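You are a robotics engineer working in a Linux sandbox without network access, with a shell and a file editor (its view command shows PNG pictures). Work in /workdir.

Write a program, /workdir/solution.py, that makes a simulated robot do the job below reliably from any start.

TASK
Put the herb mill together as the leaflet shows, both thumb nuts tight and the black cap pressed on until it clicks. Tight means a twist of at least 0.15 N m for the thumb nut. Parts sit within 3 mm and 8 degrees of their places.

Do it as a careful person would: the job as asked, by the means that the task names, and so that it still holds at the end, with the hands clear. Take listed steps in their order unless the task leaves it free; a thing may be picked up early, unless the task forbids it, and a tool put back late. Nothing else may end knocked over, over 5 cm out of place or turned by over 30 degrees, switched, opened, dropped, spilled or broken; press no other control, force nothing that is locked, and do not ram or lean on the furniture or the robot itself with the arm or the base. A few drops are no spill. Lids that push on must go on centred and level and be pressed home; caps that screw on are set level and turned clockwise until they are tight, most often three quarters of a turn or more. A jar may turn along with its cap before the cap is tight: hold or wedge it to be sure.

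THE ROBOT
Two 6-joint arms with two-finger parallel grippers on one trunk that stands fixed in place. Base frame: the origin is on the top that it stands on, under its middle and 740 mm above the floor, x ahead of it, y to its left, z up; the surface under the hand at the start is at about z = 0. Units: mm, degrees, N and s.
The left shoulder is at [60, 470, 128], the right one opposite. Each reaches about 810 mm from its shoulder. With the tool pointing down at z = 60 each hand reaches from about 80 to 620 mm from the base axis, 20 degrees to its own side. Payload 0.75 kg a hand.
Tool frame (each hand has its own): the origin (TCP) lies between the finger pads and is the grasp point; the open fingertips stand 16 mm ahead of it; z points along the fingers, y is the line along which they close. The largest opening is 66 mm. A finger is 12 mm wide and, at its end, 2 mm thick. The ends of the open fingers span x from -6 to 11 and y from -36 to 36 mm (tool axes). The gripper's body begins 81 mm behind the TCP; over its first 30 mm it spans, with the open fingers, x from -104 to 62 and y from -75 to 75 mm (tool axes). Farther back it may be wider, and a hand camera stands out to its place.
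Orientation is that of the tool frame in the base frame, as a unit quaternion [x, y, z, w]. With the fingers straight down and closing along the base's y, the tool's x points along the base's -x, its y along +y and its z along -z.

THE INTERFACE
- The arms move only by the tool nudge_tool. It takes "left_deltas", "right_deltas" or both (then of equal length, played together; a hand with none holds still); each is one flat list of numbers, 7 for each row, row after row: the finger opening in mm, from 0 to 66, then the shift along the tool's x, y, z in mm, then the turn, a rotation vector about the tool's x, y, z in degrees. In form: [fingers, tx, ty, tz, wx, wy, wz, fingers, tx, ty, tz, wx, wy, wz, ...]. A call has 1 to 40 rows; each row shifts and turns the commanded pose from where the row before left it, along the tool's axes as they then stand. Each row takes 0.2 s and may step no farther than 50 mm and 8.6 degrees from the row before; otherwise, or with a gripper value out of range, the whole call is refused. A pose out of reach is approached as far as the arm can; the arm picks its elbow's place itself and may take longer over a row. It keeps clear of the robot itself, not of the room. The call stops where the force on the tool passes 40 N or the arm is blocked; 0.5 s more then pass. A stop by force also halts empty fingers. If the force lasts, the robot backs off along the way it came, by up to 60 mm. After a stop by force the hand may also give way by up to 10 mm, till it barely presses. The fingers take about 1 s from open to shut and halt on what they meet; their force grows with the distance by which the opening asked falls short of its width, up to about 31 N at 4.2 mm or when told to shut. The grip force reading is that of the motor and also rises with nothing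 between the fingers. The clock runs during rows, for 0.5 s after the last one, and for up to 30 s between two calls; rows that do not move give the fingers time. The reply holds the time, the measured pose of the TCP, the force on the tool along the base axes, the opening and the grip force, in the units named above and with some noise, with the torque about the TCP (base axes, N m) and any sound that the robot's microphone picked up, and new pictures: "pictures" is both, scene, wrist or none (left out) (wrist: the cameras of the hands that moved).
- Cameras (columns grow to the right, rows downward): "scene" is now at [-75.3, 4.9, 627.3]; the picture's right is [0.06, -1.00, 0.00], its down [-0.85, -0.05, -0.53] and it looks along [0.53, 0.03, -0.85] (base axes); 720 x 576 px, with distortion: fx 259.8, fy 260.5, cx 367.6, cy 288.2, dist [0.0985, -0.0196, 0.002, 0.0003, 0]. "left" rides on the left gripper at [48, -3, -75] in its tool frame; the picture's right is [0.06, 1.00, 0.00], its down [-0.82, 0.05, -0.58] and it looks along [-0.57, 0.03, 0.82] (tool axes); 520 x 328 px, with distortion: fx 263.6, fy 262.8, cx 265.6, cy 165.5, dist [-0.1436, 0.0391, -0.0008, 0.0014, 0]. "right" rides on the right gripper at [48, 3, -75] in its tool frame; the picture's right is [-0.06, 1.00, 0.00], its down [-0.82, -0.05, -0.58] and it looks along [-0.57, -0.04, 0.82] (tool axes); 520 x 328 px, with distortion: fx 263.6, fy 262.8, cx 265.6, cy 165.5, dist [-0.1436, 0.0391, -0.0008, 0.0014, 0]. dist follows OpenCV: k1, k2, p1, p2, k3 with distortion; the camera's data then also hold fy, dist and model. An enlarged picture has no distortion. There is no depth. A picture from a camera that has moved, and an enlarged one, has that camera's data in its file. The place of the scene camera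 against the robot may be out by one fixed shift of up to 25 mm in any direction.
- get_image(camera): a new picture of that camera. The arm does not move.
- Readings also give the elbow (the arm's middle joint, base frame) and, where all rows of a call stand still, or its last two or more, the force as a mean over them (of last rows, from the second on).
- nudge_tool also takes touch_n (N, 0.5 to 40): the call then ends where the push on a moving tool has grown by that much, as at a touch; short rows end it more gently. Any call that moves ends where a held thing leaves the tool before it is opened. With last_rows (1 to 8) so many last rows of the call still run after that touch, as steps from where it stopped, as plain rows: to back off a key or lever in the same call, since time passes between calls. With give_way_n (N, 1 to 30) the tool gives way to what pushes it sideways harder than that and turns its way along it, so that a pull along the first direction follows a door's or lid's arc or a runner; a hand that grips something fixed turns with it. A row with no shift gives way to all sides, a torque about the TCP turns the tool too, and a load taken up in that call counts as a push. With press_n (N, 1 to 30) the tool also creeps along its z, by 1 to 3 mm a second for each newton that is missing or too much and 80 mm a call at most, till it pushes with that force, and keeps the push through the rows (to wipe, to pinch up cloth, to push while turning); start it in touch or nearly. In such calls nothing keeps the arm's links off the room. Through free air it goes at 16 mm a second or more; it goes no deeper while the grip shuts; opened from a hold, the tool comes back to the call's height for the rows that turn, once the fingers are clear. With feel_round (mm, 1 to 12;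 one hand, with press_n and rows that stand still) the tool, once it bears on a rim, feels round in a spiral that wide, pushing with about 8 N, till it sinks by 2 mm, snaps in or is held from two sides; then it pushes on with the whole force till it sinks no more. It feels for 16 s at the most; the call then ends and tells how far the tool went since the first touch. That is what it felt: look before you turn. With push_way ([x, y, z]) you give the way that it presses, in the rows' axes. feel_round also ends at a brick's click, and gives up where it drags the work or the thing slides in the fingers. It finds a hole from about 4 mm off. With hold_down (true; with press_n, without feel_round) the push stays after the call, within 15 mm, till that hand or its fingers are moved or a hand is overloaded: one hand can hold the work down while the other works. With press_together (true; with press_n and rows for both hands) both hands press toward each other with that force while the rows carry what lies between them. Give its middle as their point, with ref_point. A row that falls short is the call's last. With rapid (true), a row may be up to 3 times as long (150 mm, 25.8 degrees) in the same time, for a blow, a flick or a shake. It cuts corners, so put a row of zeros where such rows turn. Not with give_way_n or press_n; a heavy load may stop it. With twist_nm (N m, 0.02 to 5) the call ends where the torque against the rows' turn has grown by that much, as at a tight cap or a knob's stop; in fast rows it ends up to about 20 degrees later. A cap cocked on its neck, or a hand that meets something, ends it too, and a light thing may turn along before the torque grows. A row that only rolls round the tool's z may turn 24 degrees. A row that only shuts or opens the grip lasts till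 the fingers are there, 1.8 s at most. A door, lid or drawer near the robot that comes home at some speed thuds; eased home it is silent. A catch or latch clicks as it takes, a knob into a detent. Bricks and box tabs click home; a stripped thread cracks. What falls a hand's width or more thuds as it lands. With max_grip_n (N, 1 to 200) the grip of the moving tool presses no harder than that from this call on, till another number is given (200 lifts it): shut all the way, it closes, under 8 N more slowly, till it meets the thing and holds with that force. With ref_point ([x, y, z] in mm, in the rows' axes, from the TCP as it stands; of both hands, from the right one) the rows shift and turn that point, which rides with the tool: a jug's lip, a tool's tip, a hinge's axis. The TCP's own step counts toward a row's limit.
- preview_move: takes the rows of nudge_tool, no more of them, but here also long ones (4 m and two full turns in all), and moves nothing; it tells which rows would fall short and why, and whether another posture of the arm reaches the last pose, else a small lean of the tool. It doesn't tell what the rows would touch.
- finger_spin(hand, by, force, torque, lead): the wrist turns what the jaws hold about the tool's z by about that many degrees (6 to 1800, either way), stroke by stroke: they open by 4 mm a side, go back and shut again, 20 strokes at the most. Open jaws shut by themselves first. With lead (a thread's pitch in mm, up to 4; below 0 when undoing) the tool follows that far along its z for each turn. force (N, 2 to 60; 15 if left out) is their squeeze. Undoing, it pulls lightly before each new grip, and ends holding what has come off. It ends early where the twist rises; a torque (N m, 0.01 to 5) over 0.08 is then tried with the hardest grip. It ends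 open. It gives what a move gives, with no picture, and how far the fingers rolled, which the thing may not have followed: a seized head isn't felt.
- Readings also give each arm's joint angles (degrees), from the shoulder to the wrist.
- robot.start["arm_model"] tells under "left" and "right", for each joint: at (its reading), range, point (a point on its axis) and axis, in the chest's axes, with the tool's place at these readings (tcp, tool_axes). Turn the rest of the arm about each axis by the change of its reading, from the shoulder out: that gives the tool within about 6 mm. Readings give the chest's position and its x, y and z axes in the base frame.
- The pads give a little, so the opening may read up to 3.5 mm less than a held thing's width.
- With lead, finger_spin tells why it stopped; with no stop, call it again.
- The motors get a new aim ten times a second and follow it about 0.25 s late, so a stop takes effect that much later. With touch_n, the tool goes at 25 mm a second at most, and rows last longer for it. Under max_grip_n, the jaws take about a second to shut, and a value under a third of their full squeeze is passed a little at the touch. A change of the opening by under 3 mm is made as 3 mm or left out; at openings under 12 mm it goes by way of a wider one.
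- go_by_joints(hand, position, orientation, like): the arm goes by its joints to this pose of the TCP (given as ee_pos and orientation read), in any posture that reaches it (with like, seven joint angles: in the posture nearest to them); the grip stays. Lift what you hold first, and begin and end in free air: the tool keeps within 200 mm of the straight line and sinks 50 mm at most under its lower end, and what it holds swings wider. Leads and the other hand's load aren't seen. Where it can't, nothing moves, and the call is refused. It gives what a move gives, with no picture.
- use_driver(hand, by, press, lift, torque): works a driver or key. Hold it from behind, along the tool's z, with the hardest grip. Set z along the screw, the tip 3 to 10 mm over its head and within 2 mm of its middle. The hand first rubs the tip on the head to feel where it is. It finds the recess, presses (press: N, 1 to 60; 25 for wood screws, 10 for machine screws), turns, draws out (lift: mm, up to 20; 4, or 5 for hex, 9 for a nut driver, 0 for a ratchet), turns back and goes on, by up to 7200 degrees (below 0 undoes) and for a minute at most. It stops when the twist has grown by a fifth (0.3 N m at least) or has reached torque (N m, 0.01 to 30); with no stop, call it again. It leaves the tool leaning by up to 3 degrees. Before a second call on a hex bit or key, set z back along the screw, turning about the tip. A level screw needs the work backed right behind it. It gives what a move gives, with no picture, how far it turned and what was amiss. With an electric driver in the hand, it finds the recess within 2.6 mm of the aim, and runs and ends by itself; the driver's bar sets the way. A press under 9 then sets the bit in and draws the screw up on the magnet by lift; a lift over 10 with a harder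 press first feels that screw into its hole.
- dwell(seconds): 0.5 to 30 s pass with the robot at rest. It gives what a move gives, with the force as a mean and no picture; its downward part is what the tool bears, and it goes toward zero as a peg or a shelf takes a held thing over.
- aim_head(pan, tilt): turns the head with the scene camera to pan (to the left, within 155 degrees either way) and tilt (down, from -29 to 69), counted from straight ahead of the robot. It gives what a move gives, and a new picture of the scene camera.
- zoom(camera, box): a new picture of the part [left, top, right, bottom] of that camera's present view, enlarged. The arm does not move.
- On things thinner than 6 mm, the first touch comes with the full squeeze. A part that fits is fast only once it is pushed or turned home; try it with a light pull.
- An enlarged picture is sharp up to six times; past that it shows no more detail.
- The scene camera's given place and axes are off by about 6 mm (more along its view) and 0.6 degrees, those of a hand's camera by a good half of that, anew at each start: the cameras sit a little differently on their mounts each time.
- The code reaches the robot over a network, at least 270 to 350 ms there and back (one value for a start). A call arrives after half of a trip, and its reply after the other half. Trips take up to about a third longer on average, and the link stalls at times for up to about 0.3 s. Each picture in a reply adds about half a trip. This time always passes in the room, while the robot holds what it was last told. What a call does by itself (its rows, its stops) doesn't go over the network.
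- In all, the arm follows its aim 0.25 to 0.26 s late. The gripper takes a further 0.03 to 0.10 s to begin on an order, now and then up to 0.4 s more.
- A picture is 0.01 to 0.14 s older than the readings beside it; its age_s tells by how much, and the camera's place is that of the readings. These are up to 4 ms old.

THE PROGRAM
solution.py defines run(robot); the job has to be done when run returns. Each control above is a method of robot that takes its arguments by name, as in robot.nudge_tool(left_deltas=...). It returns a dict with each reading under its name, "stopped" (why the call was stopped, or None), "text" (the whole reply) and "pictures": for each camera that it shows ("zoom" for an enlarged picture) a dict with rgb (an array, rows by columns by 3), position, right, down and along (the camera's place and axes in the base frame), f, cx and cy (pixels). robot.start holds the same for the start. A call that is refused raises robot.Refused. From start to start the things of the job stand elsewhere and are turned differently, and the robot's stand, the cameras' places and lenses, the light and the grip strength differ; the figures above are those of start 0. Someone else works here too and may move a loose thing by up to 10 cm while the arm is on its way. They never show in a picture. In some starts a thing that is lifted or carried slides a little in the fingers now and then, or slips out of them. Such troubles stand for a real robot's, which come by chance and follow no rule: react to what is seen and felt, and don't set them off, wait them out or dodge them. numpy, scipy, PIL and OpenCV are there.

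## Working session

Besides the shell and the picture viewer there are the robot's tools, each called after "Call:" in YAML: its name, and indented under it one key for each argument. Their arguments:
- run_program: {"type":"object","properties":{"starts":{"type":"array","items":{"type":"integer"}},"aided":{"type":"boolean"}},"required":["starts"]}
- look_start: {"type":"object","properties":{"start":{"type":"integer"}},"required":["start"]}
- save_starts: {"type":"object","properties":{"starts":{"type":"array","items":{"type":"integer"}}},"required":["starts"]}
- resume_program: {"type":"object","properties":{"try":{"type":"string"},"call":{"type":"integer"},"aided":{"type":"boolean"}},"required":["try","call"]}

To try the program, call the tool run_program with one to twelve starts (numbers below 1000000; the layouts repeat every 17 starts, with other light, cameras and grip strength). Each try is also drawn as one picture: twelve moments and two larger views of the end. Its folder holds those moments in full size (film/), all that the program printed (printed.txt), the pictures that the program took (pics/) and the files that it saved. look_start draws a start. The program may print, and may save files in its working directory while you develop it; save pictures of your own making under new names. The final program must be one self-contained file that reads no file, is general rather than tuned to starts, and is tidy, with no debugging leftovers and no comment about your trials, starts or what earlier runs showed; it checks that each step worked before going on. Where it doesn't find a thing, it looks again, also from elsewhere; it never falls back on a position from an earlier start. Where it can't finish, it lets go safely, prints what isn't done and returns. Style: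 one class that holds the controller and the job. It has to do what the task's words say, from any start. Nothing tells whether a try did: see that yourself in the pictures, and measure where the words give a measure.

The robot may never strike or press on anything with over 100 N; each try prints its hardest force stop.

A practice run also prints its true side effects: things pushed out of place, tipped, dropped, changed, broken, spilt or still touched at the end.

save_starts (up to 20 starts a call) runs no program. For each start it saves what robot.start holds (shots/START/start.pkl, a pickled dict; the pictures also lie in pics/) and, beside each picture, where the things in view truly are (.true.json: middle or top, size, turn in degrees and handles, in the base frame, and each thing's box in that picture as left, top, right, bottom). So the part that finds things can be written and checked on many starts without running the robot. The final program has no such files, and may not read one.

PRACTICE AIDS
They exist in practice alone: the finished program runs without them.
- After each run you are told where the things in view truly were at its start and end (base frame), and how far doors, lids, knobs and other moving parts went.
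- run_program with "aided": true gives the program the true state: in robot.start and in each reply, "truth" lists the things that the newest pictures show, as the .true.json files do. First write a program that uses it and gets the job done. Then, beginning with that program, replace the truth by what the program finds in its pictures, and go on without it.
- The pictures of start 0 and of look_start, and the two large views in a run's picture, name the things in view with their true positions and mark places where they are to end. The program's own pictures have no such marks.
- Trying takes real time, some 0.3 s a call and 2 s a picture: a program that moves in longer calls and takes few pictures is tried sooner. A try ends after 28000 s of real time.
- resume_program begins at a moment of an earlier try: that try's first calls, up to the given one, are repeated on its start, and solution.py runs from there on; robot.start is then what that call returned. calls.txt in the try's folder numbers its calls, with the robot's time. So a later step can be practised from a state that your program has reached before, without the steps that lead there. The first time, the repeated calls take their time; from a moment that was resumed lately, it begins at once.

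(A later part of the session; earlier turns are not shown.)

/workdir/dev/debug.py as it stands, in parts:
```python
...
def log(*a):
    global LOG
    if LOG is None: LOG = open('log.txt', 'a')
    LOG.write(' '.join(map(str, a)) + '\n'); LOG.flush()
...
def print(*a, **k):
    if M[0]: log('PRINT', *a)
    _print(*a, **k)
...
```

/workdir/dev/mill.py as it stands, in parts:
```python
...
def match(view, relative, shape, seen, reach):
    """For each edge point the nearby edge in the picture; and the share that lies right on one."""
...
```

Call:
run_program:
  starts: [31,32,33,34,35,36,37,38,39,40,45,47]
  aided: true

```text
start 31: the program ran to its end; ended at 1171 s after 458 calls; force stops 0; side effects: none; picture: runs/051_start31/film.png
truly, at the start (base frame, mm): mill box middle [151.0, -43.0, 19.0], turned 178.0 degrees; burr spindle middle [240.0, 88.0, 66.0], turned -167.0 degrees; burr ring middle [167.0, 87.0, 10.0], turned -8.0 degrees; mill hopper middle [422.0, 387.0, 24.0], turned 0.0 degrees; hopper lid middle [242.0, 266.0, 8.0], turned 166.0 degrees; setting collar middle [371.0, -165.0, 5.0], turned -102.0 degrees; crank handle middle [263.0, -215.0, 17.0], turned 126.0 degrees; thumb nut middle [144.0, -195.0, 7.0], turned -74.0 degrees; thumb nut middle [389.0, -249.0, 7.0], turned -19.0 degrees; spindle cap middle [106.0, -273.0, 8.0], turned -151.0 degrees; spindle rest middle [370.0, -80.0, 11.0], turned -90.0 degrees; leaflet middle [592.0, 71.0, 133.0], turned -91.0 degrees
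truly, at the end (base frame, mm): mill box middle [152.0, -43.0, 19.0], turned 179.0 degrees; burr spindle middle [300.0, 80.0, 111.0], turned -106.0 degrees; mill hopper middle [300.0, 80.0, 100.0], turned 89.0 degrees; hopper lid middle [300.0, 81.0, 132.0], turned -104.0 degrees; setting collar middle [300.0, 80.0, 144.0], turned -132.0 degrees; crank handle middle [91.0, 118.0, 8.0], turned -88.0 degrees; thumb nut middle [300.0, 140.0, 89.0], turned -152.0 degrees; thumb nut middle [300.0, 20.0, 89.0], turned 39.0 degrees; spindle cap middle [106.0, -273.0, 8.0], turned -151.0 degrees
Attempt 1 to fit the crank failed: the crank does not sit in its place.
Attempt 2 to fit the crank failed: no hand can bring the crank to its place.
Attempt 3 to fit the crank failed: no hand can bring the crank to its place.
Attempt 4 to fit the crank failed: no hand can bring the crank to its place.
Giving up: it was not possible to fit the crank.
Not done: crank, cap, box.

start 32: the program ran to its end; ended at 1476 s after 613 calls; force stops 0; side effects: none; picture: runs/051_start32/film.png
truly, at the start (base frame, mm): mill box middle [491.0, 318.0, 19.0], turned -94.0 degrees; burr spindle middle [367.0, -211.0, 58.0], turned 91.0 degrees; burr ring middle [325.0, -76.0, 10.0], turned -141.0 degrees; mill hopper middle [459.0, 424.0, 24.0], turned 19.0 degrees; hopper lid middle [243.0, 425.0, 8.0], turned -2.0 degrees; setting collar middle [326.0, -354.0, 5.0], turned 63.0 degrees; crank handle middle [290.0, -241.0, 17.0], turned 167.0 degrees; thumb nut middle [292.0, -142.0, 7.0], turned 42.0 degrees; thumb nut middle [224.0, -335.0, 7.0], turned 119.0 degrees; spindle cap middle [239.0, 111.0, 8.0], turned -24.0 degrees; spindle rest middle [420.0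, -80.0, 11.0], turned -90.0 degrees; leaflet middle [609.0, 6.0, 133.0], turned -93.0 degrees
truly, at the end (base frame, mm): mill box middle [335.0, 80.0, 27.0], turned -89.0 degrees; burr ring middle [350.0, 80.0, 78.0], turned 145.0 degrees; mill hopper middle [349.0, 79.0, 100.0], turned -90.0 degrees; hopper lid middle [349.0, 79.0, 132.0], turned 103.0 degrees; setting collar middle [348.0, 79.0, 144.0], turned -117.0 degrees; crank handle middle [348.0, 49.0, 165.0], turned -91.0 degrees; thumb nut middle [350.0, 20.0, 89.0], turned 45.0 degrees; thumb nut middle [350.0, 140.0, 89.0], turned -6.0 degrees; spindle cap middle [348.0, 80.0, 169.0], turned -84.0 degrees
Attempt 1 to fit the hopper failed: the hopper is not where it was.
The herb mill is put together.

start 33: the program ran to its end; ended at 1405 s after 587 calls; force stops 0; side effects: none; picture: runs/051_start33/film.png
truly, at the start (base frame, mm): mill box middle [454.0, 177.0, 19.0], turned -85.0 degrees; burr spindle middle [495.0, -78.0, 58.0], turned -97.0 degrees; burr ring middle [305.0, 177.0, 10.0], turned 86.0 degrees; mill hopper middle [401.0, 292.0, 24.0], turned -18.0 degrees; hopper lid middle [296.0, 464.0, 8.0], turned 100.0 degrees; setting collar middle [332.0, -240.0, 5.0], turned -134.0 degrees; crank handle middle [471.0, 47.0, 17.0], turned -82.0 degrees; thumb nut middle [484.0, -197.0, 7.0], turned 6.0 degrees; thumb nut middle [435.0, -55.0, 7.0], turned 101.0 degrees; spindle cap middle [230.0, -10.0, 8.0], turned -139.0 degrees; spindle rest middle [420.0, -130.0, 11.0], turned -90.0 degrees; leaflet middle [639.0, 30.0, 133.0], turned -90.0 degrees
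truly, at the end (base frame, mm): mill box middle [336.0, 31.0, 27.0], turned -90.0 degrees; burr spindle middle [350.0, 30.0, 111.0], turned -79.0 degrees; burr ring middle [350.0, 30.0, 78.0], turned -169.0 degrees; mill hopper middle [349.0, 31.0, 100.0], turned 90.0 degrees; hopper lid middle [349.0, 31.0, 132.0], turned -169.0 degrees; setting collar middle [349.0, 30.0, 144.0], turned 166.0 degrees; crank handle middle [355.0, 0.0, 165.0], turned -79.0 degrees; thumb nut middle [350.0, -30.0, 89.0], turned 74.0 degrees; thumb nut middle [350.0, 90.0, 89.0], turned 74.0 degrees; spindle cap middle [349.0, 30.0, 169.0], turned -154.0 degrees
Attempt 1 to fit the box failed: the box is not home.
The herb mill is put together.

start 34: the program ran to its end; ended at 1463 s after 619 calls; force stops 0; side effects: none; picture: runs/051_start34/film.png
truly, at the start (base frame, mm): mill box middle [183.0, 183.0, 19.0], turned 138.0 degrees; burr spindle middle [199.0, 79.0, 58.0], turned 59.0 degrees; burr ring middle [225.0, -64.0, 10.0], turned 167.0 degrees; mill hopper middle [428.0, 297.0, 24.0], turned 131.0 degrees; hopper lid middle [269.0, 396.0, 8.0], turned 68.0 degrees; setting collar middle [192.0, -374.0, 5.0], turned 9.0 degrees; crank handle middle [208.0, -218.0, 17.0], turned 106.0 degrees; thumb nut middle [453.0, -339.0, 7.0], turned -11.0 degrees; thumb nut middle [442.0, -225.0, 7.0], turned -4.0 degrees; spindle cap middle [443.0, -42.0, 8.0], turned 48.0 degrees; spindle rest middle [420.0, -130.0, 11.0], turned -90.0 degrees; leaflet middle [627.0, 25.0, 133.0], turned -91.0 degrees
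truly, at the end (base frame, mm): mill box middle [336.0, 30.0, 27.0], turned -90.0 degrees; mill hopper middle [349.0, 31.0, 100.0], turned 90.0 degrees; hopper lid middle [349.0, 31.0, 132.0], turned 170.0 degrees; setting collar middle [349.0, 30.0, 144.0], turned -109.0 degrees; crank handle middle [347.0, 0.0, 165.0], turned -95.0 degrees; thumb nut middle [350.0, -30.0, 89.0], turned 59.0 degrees; thumb nut middle [350.0, 90.0, 89.0], turned -14.0 degrees; spindle cap middle [349.0, 30.0, 169.0], turned 35.0 degrees
Attempt 1 to fit the box failed: the box is not home.
The herb mill is put together.

start 35: the program ran to its end; ended at 1645 s after 740 calls; force stops 0; side effects: none; picture: runs/051_start35/film.png
truly, at the start (base frame, mm): mill box middle [135.0, 283.0, 19.0], turned -82.0 degrees; burr spindle middle [440.0, -6.0, 58.0], turned -59.0 degrees; burr ring middle [227.0, 189.0, 10.0], turned -55.0 degrees; mill hopper middle [385.0, 460.0, 24.0], turned 76.0 degrees; hopper lid middle [215.0, 396.0, 8.0], turned 151.0 degrees; setting collar middle [226.0, 59.0, 5.0], turned -54.0 degrees; crank handle middle [455.0, 146.0, 17.0], turned 160.0 degrees; thumb nut middle [244.0, -325.0, 7.0], turned 44.0 degrees; thumb nut middle [498.0, -4.0, 7.0], turned 121.0 degrees; spindle cap middle [300.0, -346.0, 8.0], turned 53.0 degrees
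truly, at the end (base frame, mm): mill box middle [335.0, 80.0, 27.0], turned -89.0 degrees; burr spindle middle [350.0, 80.0, 111.0], turned -89.0 degrees; burr ring middle [350.0, 80.0, 78.0], turned -10.0 degrees; mill hopper middle [349.0, 80.0, 100.0], turned -90.0 degrees; hopper lid middle [350.0, 80.0, 132.0], turned -88.0 degrees; setting collar middle [349.0, 80.0, 144.0], turned -7.0 degrees; crank handle middle [350.0, 49.0, 165.0], turned -88.0 degrees; thumb nut middle [350.0, 140.0, 89.0], turned -65.0 degrees; thumb nut middle [350.0, 20.0, 89.0], turned -13.0 degrees; spindle cap middle [349.0, 80.0, 169.0], turned -127.0 degrees
Attempt 1 to fit the second nut failed: the second nut does not get tight.
Attempt 1 to fit the collar failed: the collar is not where it was.
Attempt 2 to fit the collar failed: the collar is not where it was.
The herb mill is put together.

start 36: the program ran to its end; ended at 1384 s after 576 calls; force stops 0; side effects: none; picture: runs/051_start36/film.png
truly, at the start (base frame, mm): mill box middle [350.0, 251.0, 19.0], turned -70.0 degrees; burr spindle middle [343.0, 167.0, 58.0], turned -142.0 degrees; burr ring middle [359.0, -283.0, 10.0], turned -108.0 degrees; mill hopper middle [559.0, 344.0, 24.0], turned 126.0 degrees; hopper lid middle [239.0, 402.0, 8.0], turned 176.0 degrees; setting collar middle [261.0, -264.0, 5.0], turned -103.0 degrees; crank handle middle [417.0, -465.0, 17.0], turned 43.0 degrees; thumb nut middle [403.0, -392.0, 7.0], turned -158.0 degrees; thumb nut middle [184.0, -57.0, 7.0], turned 16.0 degrees; spindle cap middle [226.0, -25.0, 8.0], turned -159.0 degrees; spindle rest middle [420.0, -130.0, 11.0], turned -90.0 degrees; leaflet middle [600.0, 7.0, 133.0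], turned -80.0 degrees
truly, at the end (base frame, mm): mill box middle [335.0, 30.0, 27.0], turned -89.0 degrees; burr spindle middle [350.0, 30.0, 111.0], turned -90.0 degrees; burr ring middle [350.0, 30.0, 78.0], turned -167.0 degrees; mill hopper middle [350.0, 30.0, 100.0], turned 90.0 degrees; hopper lid middle [350.0, 30.0, 132.0], turned -79.0 degrees; setting collar middle [350.0, 30.0, 144.0], turned -177.0 degrees; crank handle middle [349.0, -1.0, 165.0], turned -90.0 degrees; thumb nut middle [350.0, -30.0, 89.0], turned -79.0 degrees; thumb nut middle [350.0, 90.0, 89.0], turned -32.0 degrees; spindle cap middle [349.0, 30.0, 169.0], turned 127.0 degrees
Attempt 1 to fit the box failed: the box is not where it was.
The herb mill is put together.

start 37: the program ran to its end; ended at 1354 s after 573 calls; force stops 0; side effects: none; picture: runs/051_start37/film.png
truly, at the start (base frame, mm): mill box middle [208.0, 121.0, 19.0], turned 71.0 degrees; burr spindle middle [486.0, -112.0, 58.0], turned 164.0 degrees; burr ring middle [338.0, -116.0, 10.0], turned -105.0 degrees; mill hopper middle [463.0, 61.0, 24.0], turned 86.0 degrees; hopper lid middle [312.0, 251.0, 8.0], turned 37.0 degrees; setting collar middle [436.0, -292.0, 5.0], turned 113.0 degrees; crank handle middle [336.0, -243.0, 17.0], turned 114.0 degrees; thumb nut middle [273.0, -197.0, 7.0], turned 85.0 degrees; thumb nut middle [248.0, -64.0, 7.0], turned -82.0 degrees; spindle cap middle [224.0, -22.0, 8.0], turned 61.0 degrees; spindle rest middle [420.0, -130.0, 11.0], turned -90.0 degrees; leaflet middle [631.0, -1.0, 133.0], turned -88.0 degrees
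truly, at the end (base frame, mm): mill box middle [336.0, 31.0, 27.0], turned -90.0 degrees; burr ring middle [350.0, 30.0, 78.0], turned -165.0 degrees; mill hopper middle [350.0, 30.0, 100.0], turned 90.0 degrees; hopper lid middle [350.0, 30.0, 132.0], turned 109.0 degrees; setting collar middle [350.0, 30.0, 144.0], turned -97.0 degrees; crank handle middle [350.0, -1.0, 165.0], turned -91.0 degrees; thumb nut middle [350.0, -30.0, 89.0], turned 130.0 degrees; thumb nut middle [350.0, 90.0, 89.0], turned -105.0 degrees; spindle cap middle [350.0, 30.0, 169.0], turned 45.0 degrees
Attempt 1 to fit the box failed: the box is not home.
The herb mill is put together.

start 38: the program ran to its end; ended at 1457 s after 595 calls; force stops 0; side effects: none; picture: runs/051_start38/film.png
truly, at the start (base frame, mm): mill box middle [222.0, 169.0, 19.0], turned -30.0 degrees; burr spindle middle [298.0, -148.0, 58.0], turned 79.0 degrees; burr ring middle [197.0, -279.0, 10.0], turned 58.0 degrees; mill hopper middle [387.0, 413.0, 24.0], turned 125.0 degrees; hopper lid middle [404.0, 228.0, 8.0], turned -173.0 degrees; setting collar middle [159.0, 22.0, 5.0], turned 126.0 degrees; crank handle middle [452.0, -32.0, 17.0], turned 51.0 degrees; thumb nut middle [403.0, -260.0, 7.0], turned -144.0 degrees; thumb nut middle [373.0, -383.0, 7.0], turned 112.0 degrees; spindle cap middle [333.0, 134.0, 8.0], turned 157.0 degrees; spindle rest middle [420.0, -130.0, 11.0], turned -90.0 degrees; leaflet middle [639.0, 30.0, 133.0], turned -90.0 degrees
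truly, at the end (base frame, mm): mill box middle [336.0, 31.0, 27.0], turned -90.0 degrees; burr spindle middle [350.0, 30.0, 111.0], turned -32.0 degrees; mill hopper middle [350.0, 30.0, 100.0], turned -90.0 degrees; hopper lid middle [350.0, 30.0, 132.0], turned -142.0 degrees; setting collar middle [350.0, 30.0, 144.0], turned 170.0 degrees; crank handle middle [349.0, 0.0, 165.0], turned -92.0 degrees; thumb nut middle [350.0, 90.0, 89.0], turned -168.0 degrees; thumb nut middle [350.0, -30.0, 89.0], turned 174.0 degrees; spindle cap middle [350.0, 30.0, 169.0], turned 171.0 degrees
Attempt 1 to fit the crank failed: the crank is not where it was.
The herb mill is put together.

start 39: the program ran to its end; ended at 1405 s after 601 calls; force stops 0; side effects: none; picture: runs/051_start39/film.png
truly, at the start (base frame, mm): mill box middle [196.0, 236.0, 19.0], turned 134.0 degrees; burr spindle middle [426.0, 35.0, 58.0], turned -169.0 degrees; burr ring middle [168.0, 91.0, 10.0], turned -112.0 degrees; mill hopper middle [396.0, 284.0, 24.0], turned -107.0 degrees; hopper lid middle [206.0, 411.0, 8.0], turned 126.0 degrees; setting collar middle [114.0, -185.0, 5.0], turned 154.0 degrees; crank handle middle [113.0, -3.0, 17.0], turned 180.0 degrees; thumb nut middle [335.0, -252.0, 7.0], turned 58.0 degrees; thumb nut middle [161.0, -132.0, 7.0], turned 86.0 degrees; spindle cap middle [341.0, -348.0, 8.0], turned 32.0 degrees
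truly, at the end (base frame, mm): mill box middle [285.0, 80.0, 27.0], turned -89.0 degrees; burr spindle middle [300.0, 80.0, 111.0], turned 85.0 degrees; mill hopper middle [300.0, 81.0, 100.0], turned -90.0 degrees; hopper lid middle [300.0, 81.0, 132.0], turned -130.0 degrees; setting collar middle [300.0, 81.0, 144.0], turned 64.0 degrees; crank handle middle [299.0, 49.0, 165.0], turned -91.0 degrees; thumb nut middle [300.0, 20.0, 89.0], turned 115.0 degrees; thumb nut middle [300.0, 140.0, 89.0], turned 56.0 degrees; spindle cap middle [300.0, 80.0, 169.0], turned -13.0 degrees
Attempt 1 to fit the hopper failed: the hopper slipped out of the fingers.
The herb mill is put together.

start 40: the program ran to its end; ended at 1544 s after 648 calls; force stops 0; side effects: none; picture: runs/051_start40/film.png
truly, at the start (base frame, mm): mill box middle [205.0, 331.0, 19.0], turned -62.0 degrees; burr spindle middle [407.0, 56.0, 58.0], turned -104.0 degrees; burr ring middle [175.0, 15.0, 10.0], turned 176.0 degrees; mill hopper middle [418.0, 437.0, 24.0], turned -160.0 degrees; hopper lid middle [232.0, 461.0, 8.0], turned 178.0 degrees; setting collar middle [361.0, -225.0, 5.0], turned -103.0 degrees; crank handle middle [181.0, -237.0, 17.0], turned -9.0 degrees; thumb nut middle [183.0, -154.0, 7.0], turned 12.0 degrees; thumb nut middle [65.0, -274.0, 7.0], turned 65.0 degrees; spindle cap middle [214.0, 191.0, 8.0], turned -170.0 degrees; spindle rest middle [370.0, -80.0, 11.0], turned -90.0 degrees; leaflet middle [582.0, 97.0, 133.0], turned -90.0 degrees
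truly, at the end (base frame, mm): mill box middle [285.0, 80.0, 27.0], turned -89.0 degrees; burr spindle middle [300.0, 80.0, 111.0], turned 74.0 degrees; mill hopper middle [300.0, 80.0, 100.0], turned -90.0 degrees; hopper lid middle [301.0, 80.0, 132.0], turned -108.0 degrees; setting collar middle [301.0, 80.0, 144.0], turned -150.0 degrees; crank handle middle [270.0, 76.0, 165.0], turned -173.0 degrees; thumb nut middle [300.0, 20.0, 89.0], turned 23.0 degrees; thumb nut middle [300.0, 140.0, 89.0], turned -11.0 degrees; spindle cap middle [300.0, 80.0, 169.0], turned 142.0 degrees
Attempt 1 to fit the crank failed: the crank does not sit in its place.
Attempt 1 to fit the box failed: the box is not home.
The herb mill is put together.

start 45: the program ran to its end; ended at 1388 s after 562 calls; force stops 0; side effects: none; picture: runs/051_start45/film.png
truly, at the start (base frame, mm): mill box middle [81.0, 263.0, 19.0], turned -24.0 degrees; burr spindle middle [481.0, -277.0, 58.0], turned -125.0 degrees; burr ring middle [323.0, -304.0, 10.0], turned 174.0 degrees; mill hopper middle [381.0, 237.0, 24.0], turned 114.0 degrees; hopper lid middle [153.0, 51.0, 8.0], turned -18.0 degrees; setting collar middle [286.0, -138.0, 5.0], turned -19.0 degrees; crank handle middle [122.0, -268.0, 17.0], turned 14.0 degrees; thumb nut middle [428.0, -197.0, 7.0], turned 71.0 degrees; thumb nut middle [128.0, -69.0, 7.0], turned 122.0 degrees; spindle cap middle [288.0, -86.0, 8.0], turned 97.0 degrees; spindle rest middle [370.0, -130.0, 11.0], turned -90.0 degrees; leaflet middle [569.0, -22.0, 133.0], turned -91.0 degrees
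truly, at the end (base frame, mm): mill box middle [286.0, 31.0, 27.0], turned -90.0 degrees; burr ring middle [300.0, 30.0, 78.0], turned 114.0 degrees; mill hopper middle [300.0, 30.0, 100.0], turned -90.0 degrees; hopper lid middle [300.0, 30.0, 132.0], turned -2.0 degrees; setting collar middle [300.0, 30.0, 144.0], turned -77.0 degrees; crank handle middle [299.0, -2.0, 165.0], turned -91.0 degrees; thumb nut middle [300.0, -30.0, 89.0], turned 114.0 degrees; thumb nut middle [300.0, 90.0, 89.0], turned 95.0 degrees; spindle cap middle [300.0, 29.0, 169.0], turned 67.0 degrees
Attempt 1 to fit the box failed: the box is not home.
The herb mill is put together.

start 47: the program ran to its end; ended at 947 s after 330 calls; force stops 0; side effects: none; picture: runs/051_start47/film.png
truly, at the start (base frame, mm): mill box middle [142.0, 248.0, 19.0], turned 125.0 degrees; burr spindle middle [167.0, -146.0, 58.0], turned 3.0 degrees; burr ring middle [367.0, -191.0, 10.0], turned 40.0 degrees; mill hopper middle [425.0, 236.0, 24.0], turned -103.0 degrees; hopper lid middle [352.0, 399.0, 8.0], turned 116.0 degrees; setting collar middle [354.0, -306.0, 5.0], turned 106.0 degrees; crank handle middle [114.0, -199.0, 17.0], turned -73.0 degrees; thumb nut middle [564.0, -216.0, 7.0], turned 70.0 degrees; thumb nut middle [252.0, -303.0, 7.0], turned -37.0 degrees; spindle cap middle [366.0, -256.0, 8.0], turned 165.0 degrees; spindle rest middle [420.0, -80.0, 11.0], turned -90.0 degrees; leaflet middle [628.0, 156.0, 133.0], turned -95.0 degrees
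truly, at the end (base frame, mm): mill box middle [142.0, 248.0, 19.0], turned 125.0 degrees; burr spindle middle [350.0, 80.0, 111.0], turned -102.0 degrees; burr ring middle [350.0, 80.0, 78.0], turned 11.0 degrees; mill hopper middle [350.0, 80.0, 100.0], turned -91.0 degrees; hopper lid middle [352.0, 399.0, 8.0], turned 116.0 degrees; setting collar middle [354.0, -306.0, 5.0], turned 106.0 degrees; crank handle middle [114.0, -199.0, 17.0], turned -73.0 degrees; thumb nut middle [462.0, -120.0, 12.0], turned 64.0 degrees; thumb nut middle [350.0, 140.0, 89.0], turned -151.0 degrees; spindle cap middle [366.0, -256.0, 8.0], turned 165.0 degrees
Attempt 1 to fit the hopper failed: the hopper slipped out of the fingers.
Attempt 1 to fit the second nut failed: the second nut slipped out of the fingers.
Attempt 2 to fit the second nut failed: no hand can bring the second nut to its place.
Attempt 3 to fit the second nut failed: no hand can bring the second nut to its place.
Attempt 4 to fit the second nut failed: no hand can bring the second nut to its place.
Giving up: it was not possible to fit the second nut.
Not done: second nut, lid, collar, crank, cap, box.
```

```bash
cd /workdir/runs; grep -n "checkpoint collar" -A60 051_start31/log.txt | cut -c1-230 | head -90
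```

```text
227:=== checkpoint collar call 405 clock 975.4 cpu 65
228-PLAN crank right cost 6.2 lean 24 to [  0.   0. 149.] w 16 [array([ 55.,  18., 113., -12.,  69., 150.]), array([66., 32., 59.,  1., 66., 10.])]
229- #408 inspect crank q 0.77/0.95 [ -17.6 -322.1   -0.1] t0.3 y126.6 | true [ -20. -319.    0.] t0 y126
230- #410 inspect crank q 0.78/0.88 [ -17.4 -322.1    0.3] t0.3 y126.3 | true [ -20. -319.    0.] t0 y126
231- #411 settle t988 tool [ -18.4 -317.7   18.8] F [-0.5  0.   0.7] Mz 0.03 w 30.0 lag [-0.2 -0.  -0.4 -0.3 -0.3  0.4]
232- #414 regard crank q 0.68/0.75 [ -19.4 -325.2   23. ] t0.7 y125.4 | true [ -22. -320.   23.] t1 y125
233- #414 regard crank q 0.82/0.74 [ -19.5 -325.1   23.1] t0.3 y124.9 | true [ -22. -320.   23.] t1 y125
234- #414 regard crank q 0.80/0.74 [ -19.5 -325.1   23.1] t0.2 y124.7 | true [ -22. -320.   23.] t1 y125
235- #416 orient q 0.84 [ 0.49  0.01 -0.93  0.21  0.1   0.13]
236- #417 bring t1005 [  0.5   0.4 173.5] t0.4 y-89.7 F [0.4 0.2 1.2] Mz 0.05 w 15.3 lag [ 0.4  0.6 -2.3 -0.3  0.6  0.8]
237- #418 orient q 0.82 [-0.21 -0.25 -0.59  0.09 -0.    0.04]
238- #419 regard crank q 0.83/0.74 [  0.3   0.2 173. ] t0.5 y-89.6 | true [ -0.  -0. 173.] t0 y-90
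239- #419 regard crank q 0.80/0.73 [  0.2  -0.  173.2] t0.5 y-89.7 | true [ -0.  -0. 173.] t0 y-90
240- #419 regard crank q 0.80/0.73 [  0.2  -0.  173.2] t0.5 y-89.7 | true [ -0.  -0. 173.] t0 y-90
241- #422 settle t1010 [ -0.2   0.1 172.6] t0.2 y-89.7 F [-1.2 -3.9 -3.6] Mz 0.03 w 15.3 lag [ 0.  -0.6 -2.5  0.   0.4  0.1]
242- #423 descend t1013 [ -0.3   0.  161.2] t1.2 y-89.7 F [-0.9 -1.1  0.6] Mz -0.02 w 15.3 lag [ 0.1  0.2 -2.1 -0.2  0.4  0.1]
243- #424 bring t1014 [  0.4   0.2 168.3] t0.9 y-90.2 F [3.2 5.1 0.1] Mz 0.08 w 15.3 lag [ 0.3 -0.9 -2.5  0.   0.8  0.2]
244- #425 orient q 0.80 [ 0.37 -0.05  0.46 -0.08  0.04  0.15]
245- #426 regard crank q 0.83/0.74 [  0.6   0.2 168.6] t0.8 y-89.9 | true [ -0.  -0. 169.] t1 y-90
246- #426 regard crank q 0.79/0.77 [  0.4  -0.3 168.9] t0.9 y-90.0 | true [ -0.  -0. 169.] t1 y-90
247- #426 regard crank q 0.83/0.75 [  0.6   0.2 168.6] t0.8 y-89.8 | true [ -0.  -0. 169.] t1 y-90
248- #428 settle t1019 [  0.   -0.5 162. ] t0.3 y-89.9 F [-3.4 -8.2 -3.5] Mz 0.02 w 15.3 lag [ 0.1  0.2 -2.6 -0.   0.5  0.3]
249- #429 descend t1021 [ -0.3  -0.1 156.4] t1.0 y-89.9 F [-0.3  0.3  3.7] Mz 0.02 w 15.3 lag [ 0.1  0.5 -2.  -0.1  0.5  0.2]
250- #430 bring t1023 [ -0.3  -0.3 156.5] t0.9 y-90.2 F [1.2 2.8 4.9] Mz 0.01 w 15.3 lag [ 0.1 -0.2 -1.8 -0.2  0.8  0.4]
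251-  #432 nudge_tool heard: thud
252- #433 let_go t1029 tool [ -9.7 -19.  221.7] F [ 0.7  1.2 -2. ] Mz 0.00 w 30.3 lag [ 0.4 -1.  -2.7 -0.   0.6  0.2]
253- #434 orient q 0.88 [ 0.55 -0.17  0.6  -0.01  0.06  0.05]
254- #434 confirm crank q 0.23/0.63 [ -0.1  -0.1 148.5] t0.3 y-87.9 | true [-210.   67.  -20.] t161 y-88
255- #434 confirm crank q 0.25/0.63 [ -0.2   0.1 149. ] t3.7 y-89.4 | true [-210.   67.  -20.] t161 y-88
256- #434 confirm crank q 0.26/0.56 [  0.1   0.  148.1] t5.7 y-90.9 | true [-210.   67.  -20.] t161 y-88
257-PRINT Attempt 1 to fit the crank failed: the crank does not sit in its place.
258-=== checkpoint trouble434 call 434 clock 1029.1 cpu 70
259- #441 FOUND crank by head q 0.76/1.00 [-209.8   72.4   14.3] t160.8 y-87.7 | true [-210.   67.  -20.] t161 y-88
260- #444 FOUND crank by hand q 0.88/1.00 [-208.8   74.3   14.3] t160.7 y-88.0 | true [-210.   67.  -20.] t161 y-88
261-STOCK {'box': '[-148.7 -122.9    0. ] t0.1 y-91.6', 'spindle rest': '[  69.1 -160.     0. ] t0.1 y-0.2', 'cap': '[-194.5 -352.3    0. ] t0.0 y0.0', 'crank': '[-208.8   74.3   14.3] t160.7 y-88.0'} missing []
262-=== checkpoint stock444 call 444 clock 1069.0 cpu 102
263-PRINT Attempt 2 to fit the crank failed: no hand can bring the crank to its place.
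264-=== checkpoint trouble444 call 444 clock 1069.0 cpu 231
265-STOCK {'box': '[-148.7 -122.9    0. ] t0.2 y-91.6', 'spindle rest': '[  69.1 -160.     0. ] t0.1 y-0.2', 'cap': '[-194.5 -352.3    0. ] t0.0 y0.0', 'crank': '[-209.8   72.5   14.3] t160.7 y-88.0'} missing []
266-=== checkpoint stock451 call 451 clock 1104.3 cpu 234
267-PRINT Attempt 3 to fit the crank failed: no hand can bring the crank to its place.
268-=== checkpoint trouble451 call 451 clock 1104.3 cpu 388
269-STOCK {'box': '[-148.7 -122.9    0. ] t0.2 y-91.6', 'spindle rest': '[  69.1 -160.     0. ] t0.2 y-0.2', 'cap': '[-194.5 -352.3    0. ] t0.0 y0.0', 'crank': '[-209.8   72.5   14.3] t160.7 y-88.0'} missing []
270-=== checkpoint stock457 call 457 clock 1104.3 cpu 391
271-PRINT Attempt 4 to fit the crank failed: no hand can bring the crank to its place.
272-PRINT Giving up: it was not possible to fit the crank.
273-PRINT Not done: crank, cap, box.
274-END [('mill box', [152.0, -43.0, 19.0], 179.0, 0), ('burr spindle', [300.0, 80.0, 111.0], -106.0, 0), ('mill hopper', [300.0, 80.0, 100.0], 89.0, 0), ('hopper lid', [300.0, 81.0, 132.0], -104.0, 0), ('setting collar', [300.0, 
```

```bash
cd /workdir/runs; grep -n "checkpoint first_nut" -A40 051_start47/log.txt | cut -c1-230 | grep -v "regard\|inspect" | head -40; echo; grep -n "checkpoint collar" -A150 051_start40/log.txt | cut -c1-200 | grep "PLAN\|PRINT\|confirm\|FOUND\|heard\|bear\|descend\|STOCK\|let_go"
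```

```text
163:=== checkpoint first_nut call 295 clock 797.5 cpu 103
164-PLAN second nut right cost 7.3 lean 16 to [-122.  -81.    0.] w 23.2 [array([28., 39., 73., -4., 55.,  0.]), array([ 66.,  32.,  87.,  11.,  56., -61.])]
167- #303 settle t818 tool [ 215.4 -299.6   20.6] F [ 0.5 -0.3  0.2] Mz 0.04 w 37.6 lag [-0.4 -1.1 -1.4  0.2  0.4 -0. ]
170-  #307 nudge_tool stopped in row 10 (right hand): the held thing left the tool; the commanded pose is now the measured one
171-PRINT Attempt 1 to fit the second nut failed: the second nut slipped out of the fingers.
172-=== checkpoint trouble307 call 307 clock 826.8 cpu 106
173- #317 orient q 0.78 [ 0.09 -2.46  2.51  0.15  0.12  0.05]
174- #317 search_mill nut q 0.24/1.00 [ -2.9 -58.4  82.2] t0.9 y-0.0 | true [ 0. 60. 82.] t0 y-151
175- #317 search_mill nut q 0.23/1.00 [ -2.9 -57.4  82.2] t0.8 y0.0 | true [ 0. 60. 82.] t0 y-151
176- #317 search_mill nut q 0.21/1.00 [ -3.2 -58.4  83.2] t0.4 y0.0 | true [ 0. 60. 82.] t0 y-151
177- #317 FOUND second nut by head q 0.89/0.46 [27.9 31.1 78.7] t90.0 y109.6 | true [ 0. 60. 82.] t0 y-151
178-STOCK {'box': '[-207.9  167.6    0. ] t0.1 y-144.8', 'lid': '[  1.5 318.6   0. ] t0.1 y-0.0', 'spindle rest': '[  68.9 -159.7    0. ] t0.1 y-0.2', 'crank': '[-245.2 -249.5    0. ] t0.1 y-73.0', 'collar': '[   3.1 -385.3    0. 
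179-=== checkpoint stock317 call 317 clock 835.4 cpu 120
180-PRINT Attempt 2 to fit the second nut failed: no hand can bring the second nut to its place.
181-=== checkpoint trouble317 call 317 clock 835.4 cpu 161
182-STOCK {'box': '[-207.9  167.6    0. ] t0.2 y-144.8', 'lid': '[  1.5 318.6   0. ] t0.1 y-0.0', 'spindle rest': '[  68.9 -159.7    0. ] t0.1 y-0.2', 'crank': '[-245.2 -249.5    0. ] t0.1 y-73.0', 'collar': '[   3.1 -385.3    0. 
183-=== checkpoint stock323 call 323 clock 835.4 cpu 163
184-PRINT Attempt 3 to fit the second nut failed: no hand can bring the second nut to its place.
185-=== checkpoint trouble323 call 323 clock 835.4 cpu 210
186-STOCK {'box': '[-207.9  167.6    0. ] t0.2 y-144.8', 'lid': '[  1.5 318.6   0. ] t0.1 y-0.0', 'spindle rest': '[  68.9 -159.7    0. ] t0.2 y-0.2', 'crank': '[-245.2 -249.5    0. ] t0.1 y-73.1', 'collar': '[   3.1 -385.3    0. 
187-=== checkpoint stock329 call 329 clock 835.4 cpu 213
188-PRINT Attempt 4 to fit the second nut failed: no hand can bring the second nut to its place.
189-PRINT Giving up: it was not possible to fit the second nut.
190-PRINT Not done: second nut, lid, collar, crank, cap, box.
191-END [('mill box', [142.0, 248.0, 19.0], 125.0, 0), ('burr spindle', [350.0, 80.0, 111.0], -102.0, 0), ('burr ring', [350.0, 80.0, 78.0], 11.0, 0), ('mill hopper', [350.0, 80.0, 100.0], -91.0, 0), ('hopper lid', [352.0, 399.0, 

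246-PLAN crank right cost 7.8 lean 24 to [  0.   0. 149.] w 16 [array([  49.,   -1.,  142.,   34.,   46., -118.]), array([68., 33., 56., -4., 66.,  9.])]
260- #475 descend t1165 [ -1.2  -1.  158.1] t1.6 y-90.9 F [-2.7 -7.4 -0.9] Mz -0.01 w 15.2 lag [ 0.1 -0.8  0.  -0.1 -0.4  0.1]
267- #481 descend t1174 [  0.1  -0.2 156.8] t1.2 y-90.1 F [-0.7 -1.4  6.2] Mz -0.01 w 15.2 lag [ 0.1  0.1 -0.4 -0.2  0.4  0.3]
268- #483 bear t1180 [ -0.8  -0.1 148.5] t0.4 y-90.2 F [-0.3 -1.1  1. ] Mz 0.03 w 15.2 lag [ 0.2 -1.4 -0.2 -0.2 -0.4  0.3]
270- #487 let_go t1187 tool [-11.7 -19.9 206.4] F [ 0.6  1.1 -2. ] Mz -0.04 w 30.2 lag [ 0.4 -1.9 -1.2 -0.2  0.2  0.2]
272- #488 confirm crank q 0.28/0.71 [ -0.3  -0.  148.3] t3.4 y-90.5 | true [ -1.  -4. 141.] t9 y-98
273- #488 confirm crank q 0.33/0.71 [ -0.6   0.3 149. ] t5.3 y-92.6 | true [ -1.  -4. 141.] t9 y-98
274- #488 confirm crank q 0.29/0.72 [ -0.8   0.4 149.6] t6.5 y-91.7 | true [ -1.  -4. 141.] t9 y-98
275-PRINT Attempt 1 to fit the crank failed: the crank does not sit in its place.
284-STOCK {'box': '[-96.  250.3   0. ] t0.4 y28.6', 'spindle rest': '[  69.3 -159.6    0. ] t0.1 y-0.1', 'cap': '[-86.4 111.4   0. ] t0.0 y-0.0', 'crank': '[ -3.1  -1.3 155.6] t7.6 y-98.8'} missing []
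286-PLAN crank left cost 1.4 lean 24 to [  0.   0. 149.] w 16 [array([ 51.,  17.,  78.,  19.,  82., 103.]), array([ 48.,  13.,  87.,  26.,  72., 104.])]
300- #518 descend t1263 [  0.6  -1.1 163. ] t0.4 y-89.5 F [ 0.2  0.1 -0.1] Mz 0.06 w 15.1 lag [ 0.2 -0.4 -0.5  0.  -0.   0.1]
307- #524 descend t1271 [ -0.2   0.7 155. ] t1.3 y-90.0 F [ 0.7 -0.6  1.8] Mz -0.01 w 15.1 lag [ 0.2 -0.1 -0.4  0.1  0.1 -0. ]
309- #528 let_go t1278 tool [  9.9  19.6 209.7] F [ 1.6 -0.6 -3.1] Mz 0.00 w 30.2 lag [ 0.  -1.7 -0.8 -0.1 -0.1  0.4]
311- #529 confirm crank q 0.85/0.70 [  0.   -0.5 149.8] t4.9 y-90.0 | true [  1.  -4. 142.] t8 y-91
312- #529 confirm crank q 0.86/0.70 [  0.1  -0.2 150. ] t6.4 y-90.1 | true [  1.  -4. 142.] t8 y-91
313- #529 confirm crank q 0.84/0.72 [ -0.   -0.1 150.2] t7.4 y-89.9 | true [  1.  -4. 142.] t8 y-91
315-PLAN cap left cost 0.9 lean 24 to [  0.   0. 161.] w 17.5 [array([ 45.,   7., 129.,  35.,  48.,  69.]), array([ 49.,   9.,  91.,  24.,  67., 120.])]
327- #546 descend t1311 [  0.8  -0.1 163.8] t1.0 y74.3 F [-0.6  0.9  2.2] Mz -0.01 w 16.9 lag [ 0.3 -0.  -0.5 -0.1  0.1  0.1]
328-  #548 nudge_tool heard: snap
329- #551 let_go t1320 tool [  3.4  21.  222.8] F [ 0.6 -0.9 -2.6] Mz 0.01 w 31.9 lag [-0.1 -1.4 -1.  -0.1 -0.1  0.1]
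331- #552 confirm cap q 0.96/1.00 [ -0.    0.2 160.4] t0.3 y75.0 | true [  0.   0. 162.] t0 y-141
333-PLAN box left cost 16.8 lean 28 to [ 99. 264.   0.] w 58 [array([ 24.,  -4., 142.,  28.,  62.,  39.]), array([ 31.,  19., 108., -23.,  69., -45.])]
342- #566 let_go t1360 tool [100.6 253.4  72.4] F [ 0.1  0.2 -2.7] Mz 0.00 w 66.0 lag [ 0.4 -1.4 -0.9  0.1  0.3 -0.6]
344-PLAN box left cost 15.0 lean 21 to [-78.   0.   7.] w 8.2 [array([12., 24., 95.,  6., 81., 12.]), array([ 66.,   6., 122.,  16.,  33., 148.])]
357- #589 descend t1409 [-110.2    0.3    5.8] t1.8 y0.0 F [-0.4  2.3  2.7] Mz -0.01 w 6.9 lag [-0.1  0.  -0.6 -0.2  0.1  0.4]
360- #599 let_go t1424 tool [-103.    32.6   96.6] F [-0.4 -0.4 -2.9] Mz -0.05 w 19.9 lag [-0.2 -1.3 -0.8  0.5 -0.   0. ]
365- #613 let_go t1462 tool [-139.1   17.2   72.2] F [ 0.2 -0.6 -3.4] Mz -0.03 w 8.1 lag [-0.2 -1.2 -0.8  0.2 -0.3  0. ]
373-PRINT Attempt 1 to fit the box failed: the box is not home.
382-STOCK {'spindle rest': '[  69.3 -159.6    0. ] t0.1 y-0.1', 'box': '[-60.9  -1.5   7.2] t0.4 y3.3'} missing []
```

```bash
cd /workdir/dev; cat > t36.py <<'E'
import glob,re,collections
H={'spindle':52.7,'ring':67.5,'hopper':76,'lid':124,'collar':139,'crank':149,'cap':161}
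out=collections.defaultdict(list)
for f in sorted(glob.glob('/workdir/runs/046*/log.txt')+glob.glob('/workdir/runs/051*/log.txt')):
    name=None; last=None; done=False
    for l in open(f):
        if l.startswith('PLAN'): name=l.split()[1]; done=False
        m=re.match(r' #\d+ (bring|descend|bear) t\d+ \[(.*?)\]',l)
        if m: last=float(m.group(2).split()[2])
        m=re.match(r' #\d+ confirm (\w+) q ([\d.]+)/[\d.]+ \[(.*?)\] t([\d.]+) y([-\d.]+).*true \[(.*?)\] t(\d+) y([-\d]+)',l)
        if m and name in H and not done:
            done=True; out[name].append('%.1f'%(last-H[name])+('(y%s)'%m.group(8) if name=='crank' else ''))
for k,v in out.items(): print(k,*v)
E
python3 t36.py; cd ../runs; for s in 33 34 37 40 45; do echo == $s; grep "checkpoint cap" -A200 051_start$s/log.txt | grep " push \|PRINT\|push_home" | cut -c1-150 | tail -22 | awk 'NR%1==0' | grep -B5 -A1 PRINT; done
```

```text
spindle -0.5 -0.6 -0.8 -0.8 -0.3 -0.6 -0.4 -0.4 7.3 -0.8 -0.5 -0.1 -0.8 1.9 0.0 0.0 -0.3 -0.6 -0.8 -0.4 -0.4 -1.6 -0.6 -1.2
ring 0.2 0.1 0.2 0.6 -0.3 0.3 1.6 0.3 0.6 0.3 0.3 -0.3 0.1 0.3 0.3 0.6 0.4 1.6 -0.2 0.0 0.7 1.7 1.0 0.7
hopper 0.2 -0.6 0.4 -1.1 -0.1 -1.2 7.6 -0.2 -0.8 -0.7 -0.6 -0.2 0.1 -1.2 -0.4 0.1 -0.6 0.2 0.7 -0.2 -0.4 0.6 -0.1 -1.3
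lid -0.4 -0.8 -0.3 -0.1 -0.6 -0.3 0.1 -0.9 7.3 0.8 -0.8 -0.9 -1.3 -0.5 0.1 -1.1 -0.4 0.0 0.0 -0.6 0.2 -0.2
collar 2.0 1.0 1.1 1.1 0.8 1.0 1.2 0.7 1.4 0.6 0.6 0.7 1.2 1.0 7.4 1.2 1.6 1.9 0.8 1.0 0.8
crank 2.5(y-94) 0.4(y-91) 0.1(y-93) -0.4(y-91) 0.2(y-90) 0.1(y-90) -1.1(y-91) 0.1(y-92) 0.0(y-92) 0.2(y-91) 7.5(y-88) -0.3(y-90) 2.4(y-79) 0.4(y-95) -0.1(y-89) -0.6(y-90) -0.1(y-90) -0.5(y-91) -0.6(y-90) -0.7(y-98) 0.5(y-91) 0.1(y-90)
cap 2.0 3.1 2.1 2.5 2.6 1.5 2.2 1.6 2.6 2.7 2.6 1.6 3.8 2.3 1.6 1.8 2.7 1.6 2.8 2.1
== 33
 #530 push 0.8 tip [-112.5    1.7   23.3] F [-2.3, 3.5, -0.2] q [  70.   29.   86.   -7.   66. -106.]
 #531 push 0.6 tip [-106.4    2.    23.6] F [-2.3, 4.5, 1.0] q [  69.   29.   85.   -7.   66. -106.]
 #532 push 0.4 tip [-104.4    1.3   23.7] F [-2.7, 4.8, 1.4] q [  69.   29.   85.   -7.   66. -107.]
 #538 push_home box q 0.95/0.39 [-76.7   2.1   5.3] t0.1 y0.1 | true [-75.   0.   8.] t0 y0
 #546 push 1.2 tip [-113.4   -1.8   12.7] F [-8.1, 7.7, 5.0] q [  69.   21.  103.   -6.   39. -129.]
PRINT Attempt 1 to fit the box failed: the box is not home.
 #563 push_home box q 0.85/0.36 [-50.1  -0.9   7. ] t0.4 y3.6 | true [-51.  -1.   8.] t0 y2
 #576 push 1.2 tip [-69.3 -12.3  15.9] F [-2.9, -4.6, 0.5] q [ 68.  22. 105. -24.  29.  42.]
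 #577 push 2.4 tip [-69.3 -12.4  15.8] F [-4.1, -4.6, -0.7] q [ 68.  22. 105. -24.  29.  42.]
 #578 push 3.6 tip [-69.1 -12.6  15.8] F [-7.3, -3.8, 0.9] q [ 68.  22. 105. -24.  29.  43.]
 #579 push 4.8 tip [-69.  -12.7  15.8] F [-7.2, -7.9, 0.2] q [ 68.  22. 105. -24.  29.  42.]
PRINT The herb mill is put together.
== 34
 #561 push 0.4 tip [-110.5    1.5   26.6] F [-2.4, 4.0, 0.0] q [  71.   28.   87.   -7.   63. -104.]
 #562 push 0.4 tip [-107.2    1.2   26.7] F [-3.1, 4.0, 1.3] q [  71.   28.   86.   -7.   63. -104.]
 #563 push 0.4 tip [-104.7    0.9   26.4] F [-3.3, 4.4, 1.4] q [  70.   28.   86.   -7.   63. -104.]
 #569 push_home box q 0.93/0.30 [-77.1   1.4   7.7] t0.1 y0.6 | true [-75.   0.   8.] t0 y1
 #579 push 1.2 tip [-117.3   -1.9   15.4] F [-5.3, 3.3, 2.3] q [  70.   20.  104.   -4.   38. -126.]
PRINT Attempt 1 to fit the box failed: the box is not home.
 #596 push_home box q 0.81/0.18 [-52.6  -1.5   6.7] t0.3 y2.5 | true [-53.  -1.   8.] t0 y3
 #608 push 1.2 tip [-72.4   3.3  16.3] F [-6.7, -4.6, 0.7] q [ 72.  29.  93. -24.  33.  46.]
 #609 push 2.4 tip [-71.8   5.2  16.8] F [-6.0, 1.5, 0.8] q [ 72.  29.  93. -24.  33.  46.]
 #610 push 3.6 tip [-71.8   4.8  16.6] F [-9.1, 2.9, 1.3] q [ 72.  29.  93. -24.  33.  46.]
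 #611 push 4.8 tip [-71.8   4.3  16.2] F [-10.6, 1.1, 4.9] q [ 72.  29.  93. -24.  33.  45.]
PRINT The herb mill is put together.
== 37
 #523 push_home box q 0.78/0.31 [-88.    1.6   4.7] t0.4 y0.3 | true [-86.   0.   4.] t4 y0
 #532 push 1.2 tip [-123.8   -2.8   12.4] F [-6.4, 5.4, 3.2] q [  72.   21.  104.   -7.   38. -130.]
PRINT Attempt 1 to fit the box failed: the box is not home.
 #549 push_home box q 0.85/0.40 [-60.3  -0.7   7.5] t0.5 y3.1 | true [-60.  -2.   8.] t0 y3
--
 #561 push 2.4 tip [-73.2  -2.6  16.7] F [-1.7, 1.3, 3.6] q [ 70.  28.  93. -17.  34.  30.]
 #562 push 1.3 tip [-72.1   0.4  16.8] F [-9.8, -13.6, 6.8] q [ 71.  28.  93. -23.  34.  42.]
 #563 push 2.5 tip [-72.1   0.5  16.6] F [-12.2, -14.9, 8.0] q [ 71.  28.  93. -23.  34.  42.]
 #564 push 3.7 tip [-72.    0.6  16.5] F [-16.1, -15.2, 8.5] q [ 71.  29.  93. -23.  34.  42.]
 #565 push 4.9 tip [-72.    0.6  16.5] F [-18.5, -13.3, 8.6] q [ 71.  28.  93. -23.  34.  42.]
PRINT The herb mill is put together.
== 40
 #595 push 1.2 tip [-113.1   13.2   38.6] F [-0.6, 0.9, 1.4] q [ 67.   5. 122.  17.  34. 149.]
 #596 push 0.7 tip [-105.9   12.4   38.1] F [-2.0, 3.8, 0.2] q [ 65.   6. 121.  17.  34. 147.]
 #603 push_home box q 0.96/0.34 [-75.5   0.7   7.6] t0.3 y1.3 | true [-74.  -1.   8.] t0 y1
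 #609 push 1.2 tip [-127.2   -4.2   15.4] F [-6.2, 2.3, 3.8] q [  73.   10.  119.    6.   32. -134.]
PRINT Attempt 1 to fit the box failed: the box is not home.
 #626 push_home box q 0.95/0.35 [-62.8  -1.5   7.6] t0.4 y3.3 | true [-61.  -2.   8.] t0 y3
--
 #635 push 1.1 tip [-71.4 -11.9  17.6] F [-4.9, -0.4, 5.7] q [  74.   11.  122.  -34.   23. -120.]
 #636 push 1.1 tip [-71.3 -11.8  17.6] F [-4.1, 0.8, 3.9] q [  74.   11.  122.  -34.   24. -119.]
 #637 push 2.3 tip [-71.3 -11.7  17.6] F [-6.6, 2.8, 5.5] q [  74.   11.  122.  -34.   24. -119.]
 #638 push 3.5 tip [-71.2 -11.5  17.4] F [-9.0, 2.0, 4.8] q [  74.   11.  121.  -33.   24. -120.]
 #639 push 4.7 tip [-71.  -11.4  17.4] F [-10.8, 0.1, 6.0] q [  74.   11.  121.  -33.   24. -120.]
PRINT The herb mill is put together.
== 45
 #507 push 1.2 tip [-126.5   -2.4   37.7] F [-1.9, 2.8, 0.0] q [ 72.  13. 114.  19.  28. -38.]
 #508 push 1.2 tip [-119.2   -2.3   38.2] F [-1.6, 2.5, 1.1] q [ 71.  13. 114.  19.  28. -38.]
 #509 push 0.8 tip [-114.    -1.8   38. ] F [-4.1, 4.4, 1.4] q [ 70.  13. 113.  19.  28. -39.]
 #516 push_home box q 0.78/0.39 [-89.1  -1.8   5.6] t0.4 y-0.2 | true [-84.   0.   4.] t4 y0
 #523 push 1.2 tip [-133.8    3.5   13.9] F [-3.7, 0.5, 4.2] q [  76.   24.  100.    9.   31. -139.]
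PRINT Attempt 1 to fit the box failed: the box is not home.
 #540 push_home box q 0.95/0.38 [-69.1   0.3   7.7] t0.6 y-3.5 | true [-65.   2.   8.] t0 y-4
--
 #549 push 2.6 tip [-76.1   9.9  21.5] F [-0.8, -2.0, 2.4] q [  74.   25.   97.   -8.   29. -144.]
 #550 push 1.2 tip [-74.   12.   19.8] F [-4.5, -0.4, 6.0] q [  75.   25.   98.  -16.   27. -146.]
 #551 push 2.4 tip [-73.7  11.4  19.6] F [-9.6, -5.4, 3.2] q [  75.   26.   98.  -16.   28. -147.]
 #552 push 3.6 tip [-73.9  11.7  19.5] F [-8.8, -0.5, 7.7] q [  75.   26.   98.  -16.   27. -147.]
 #553 push 4.8 tip [-73.8  11.6  19.3] F [-11.7, -1.6, 9.2] q [  75.   26.   98.  -16.   27. -147.]
PRINT The herb mill is put together.
```

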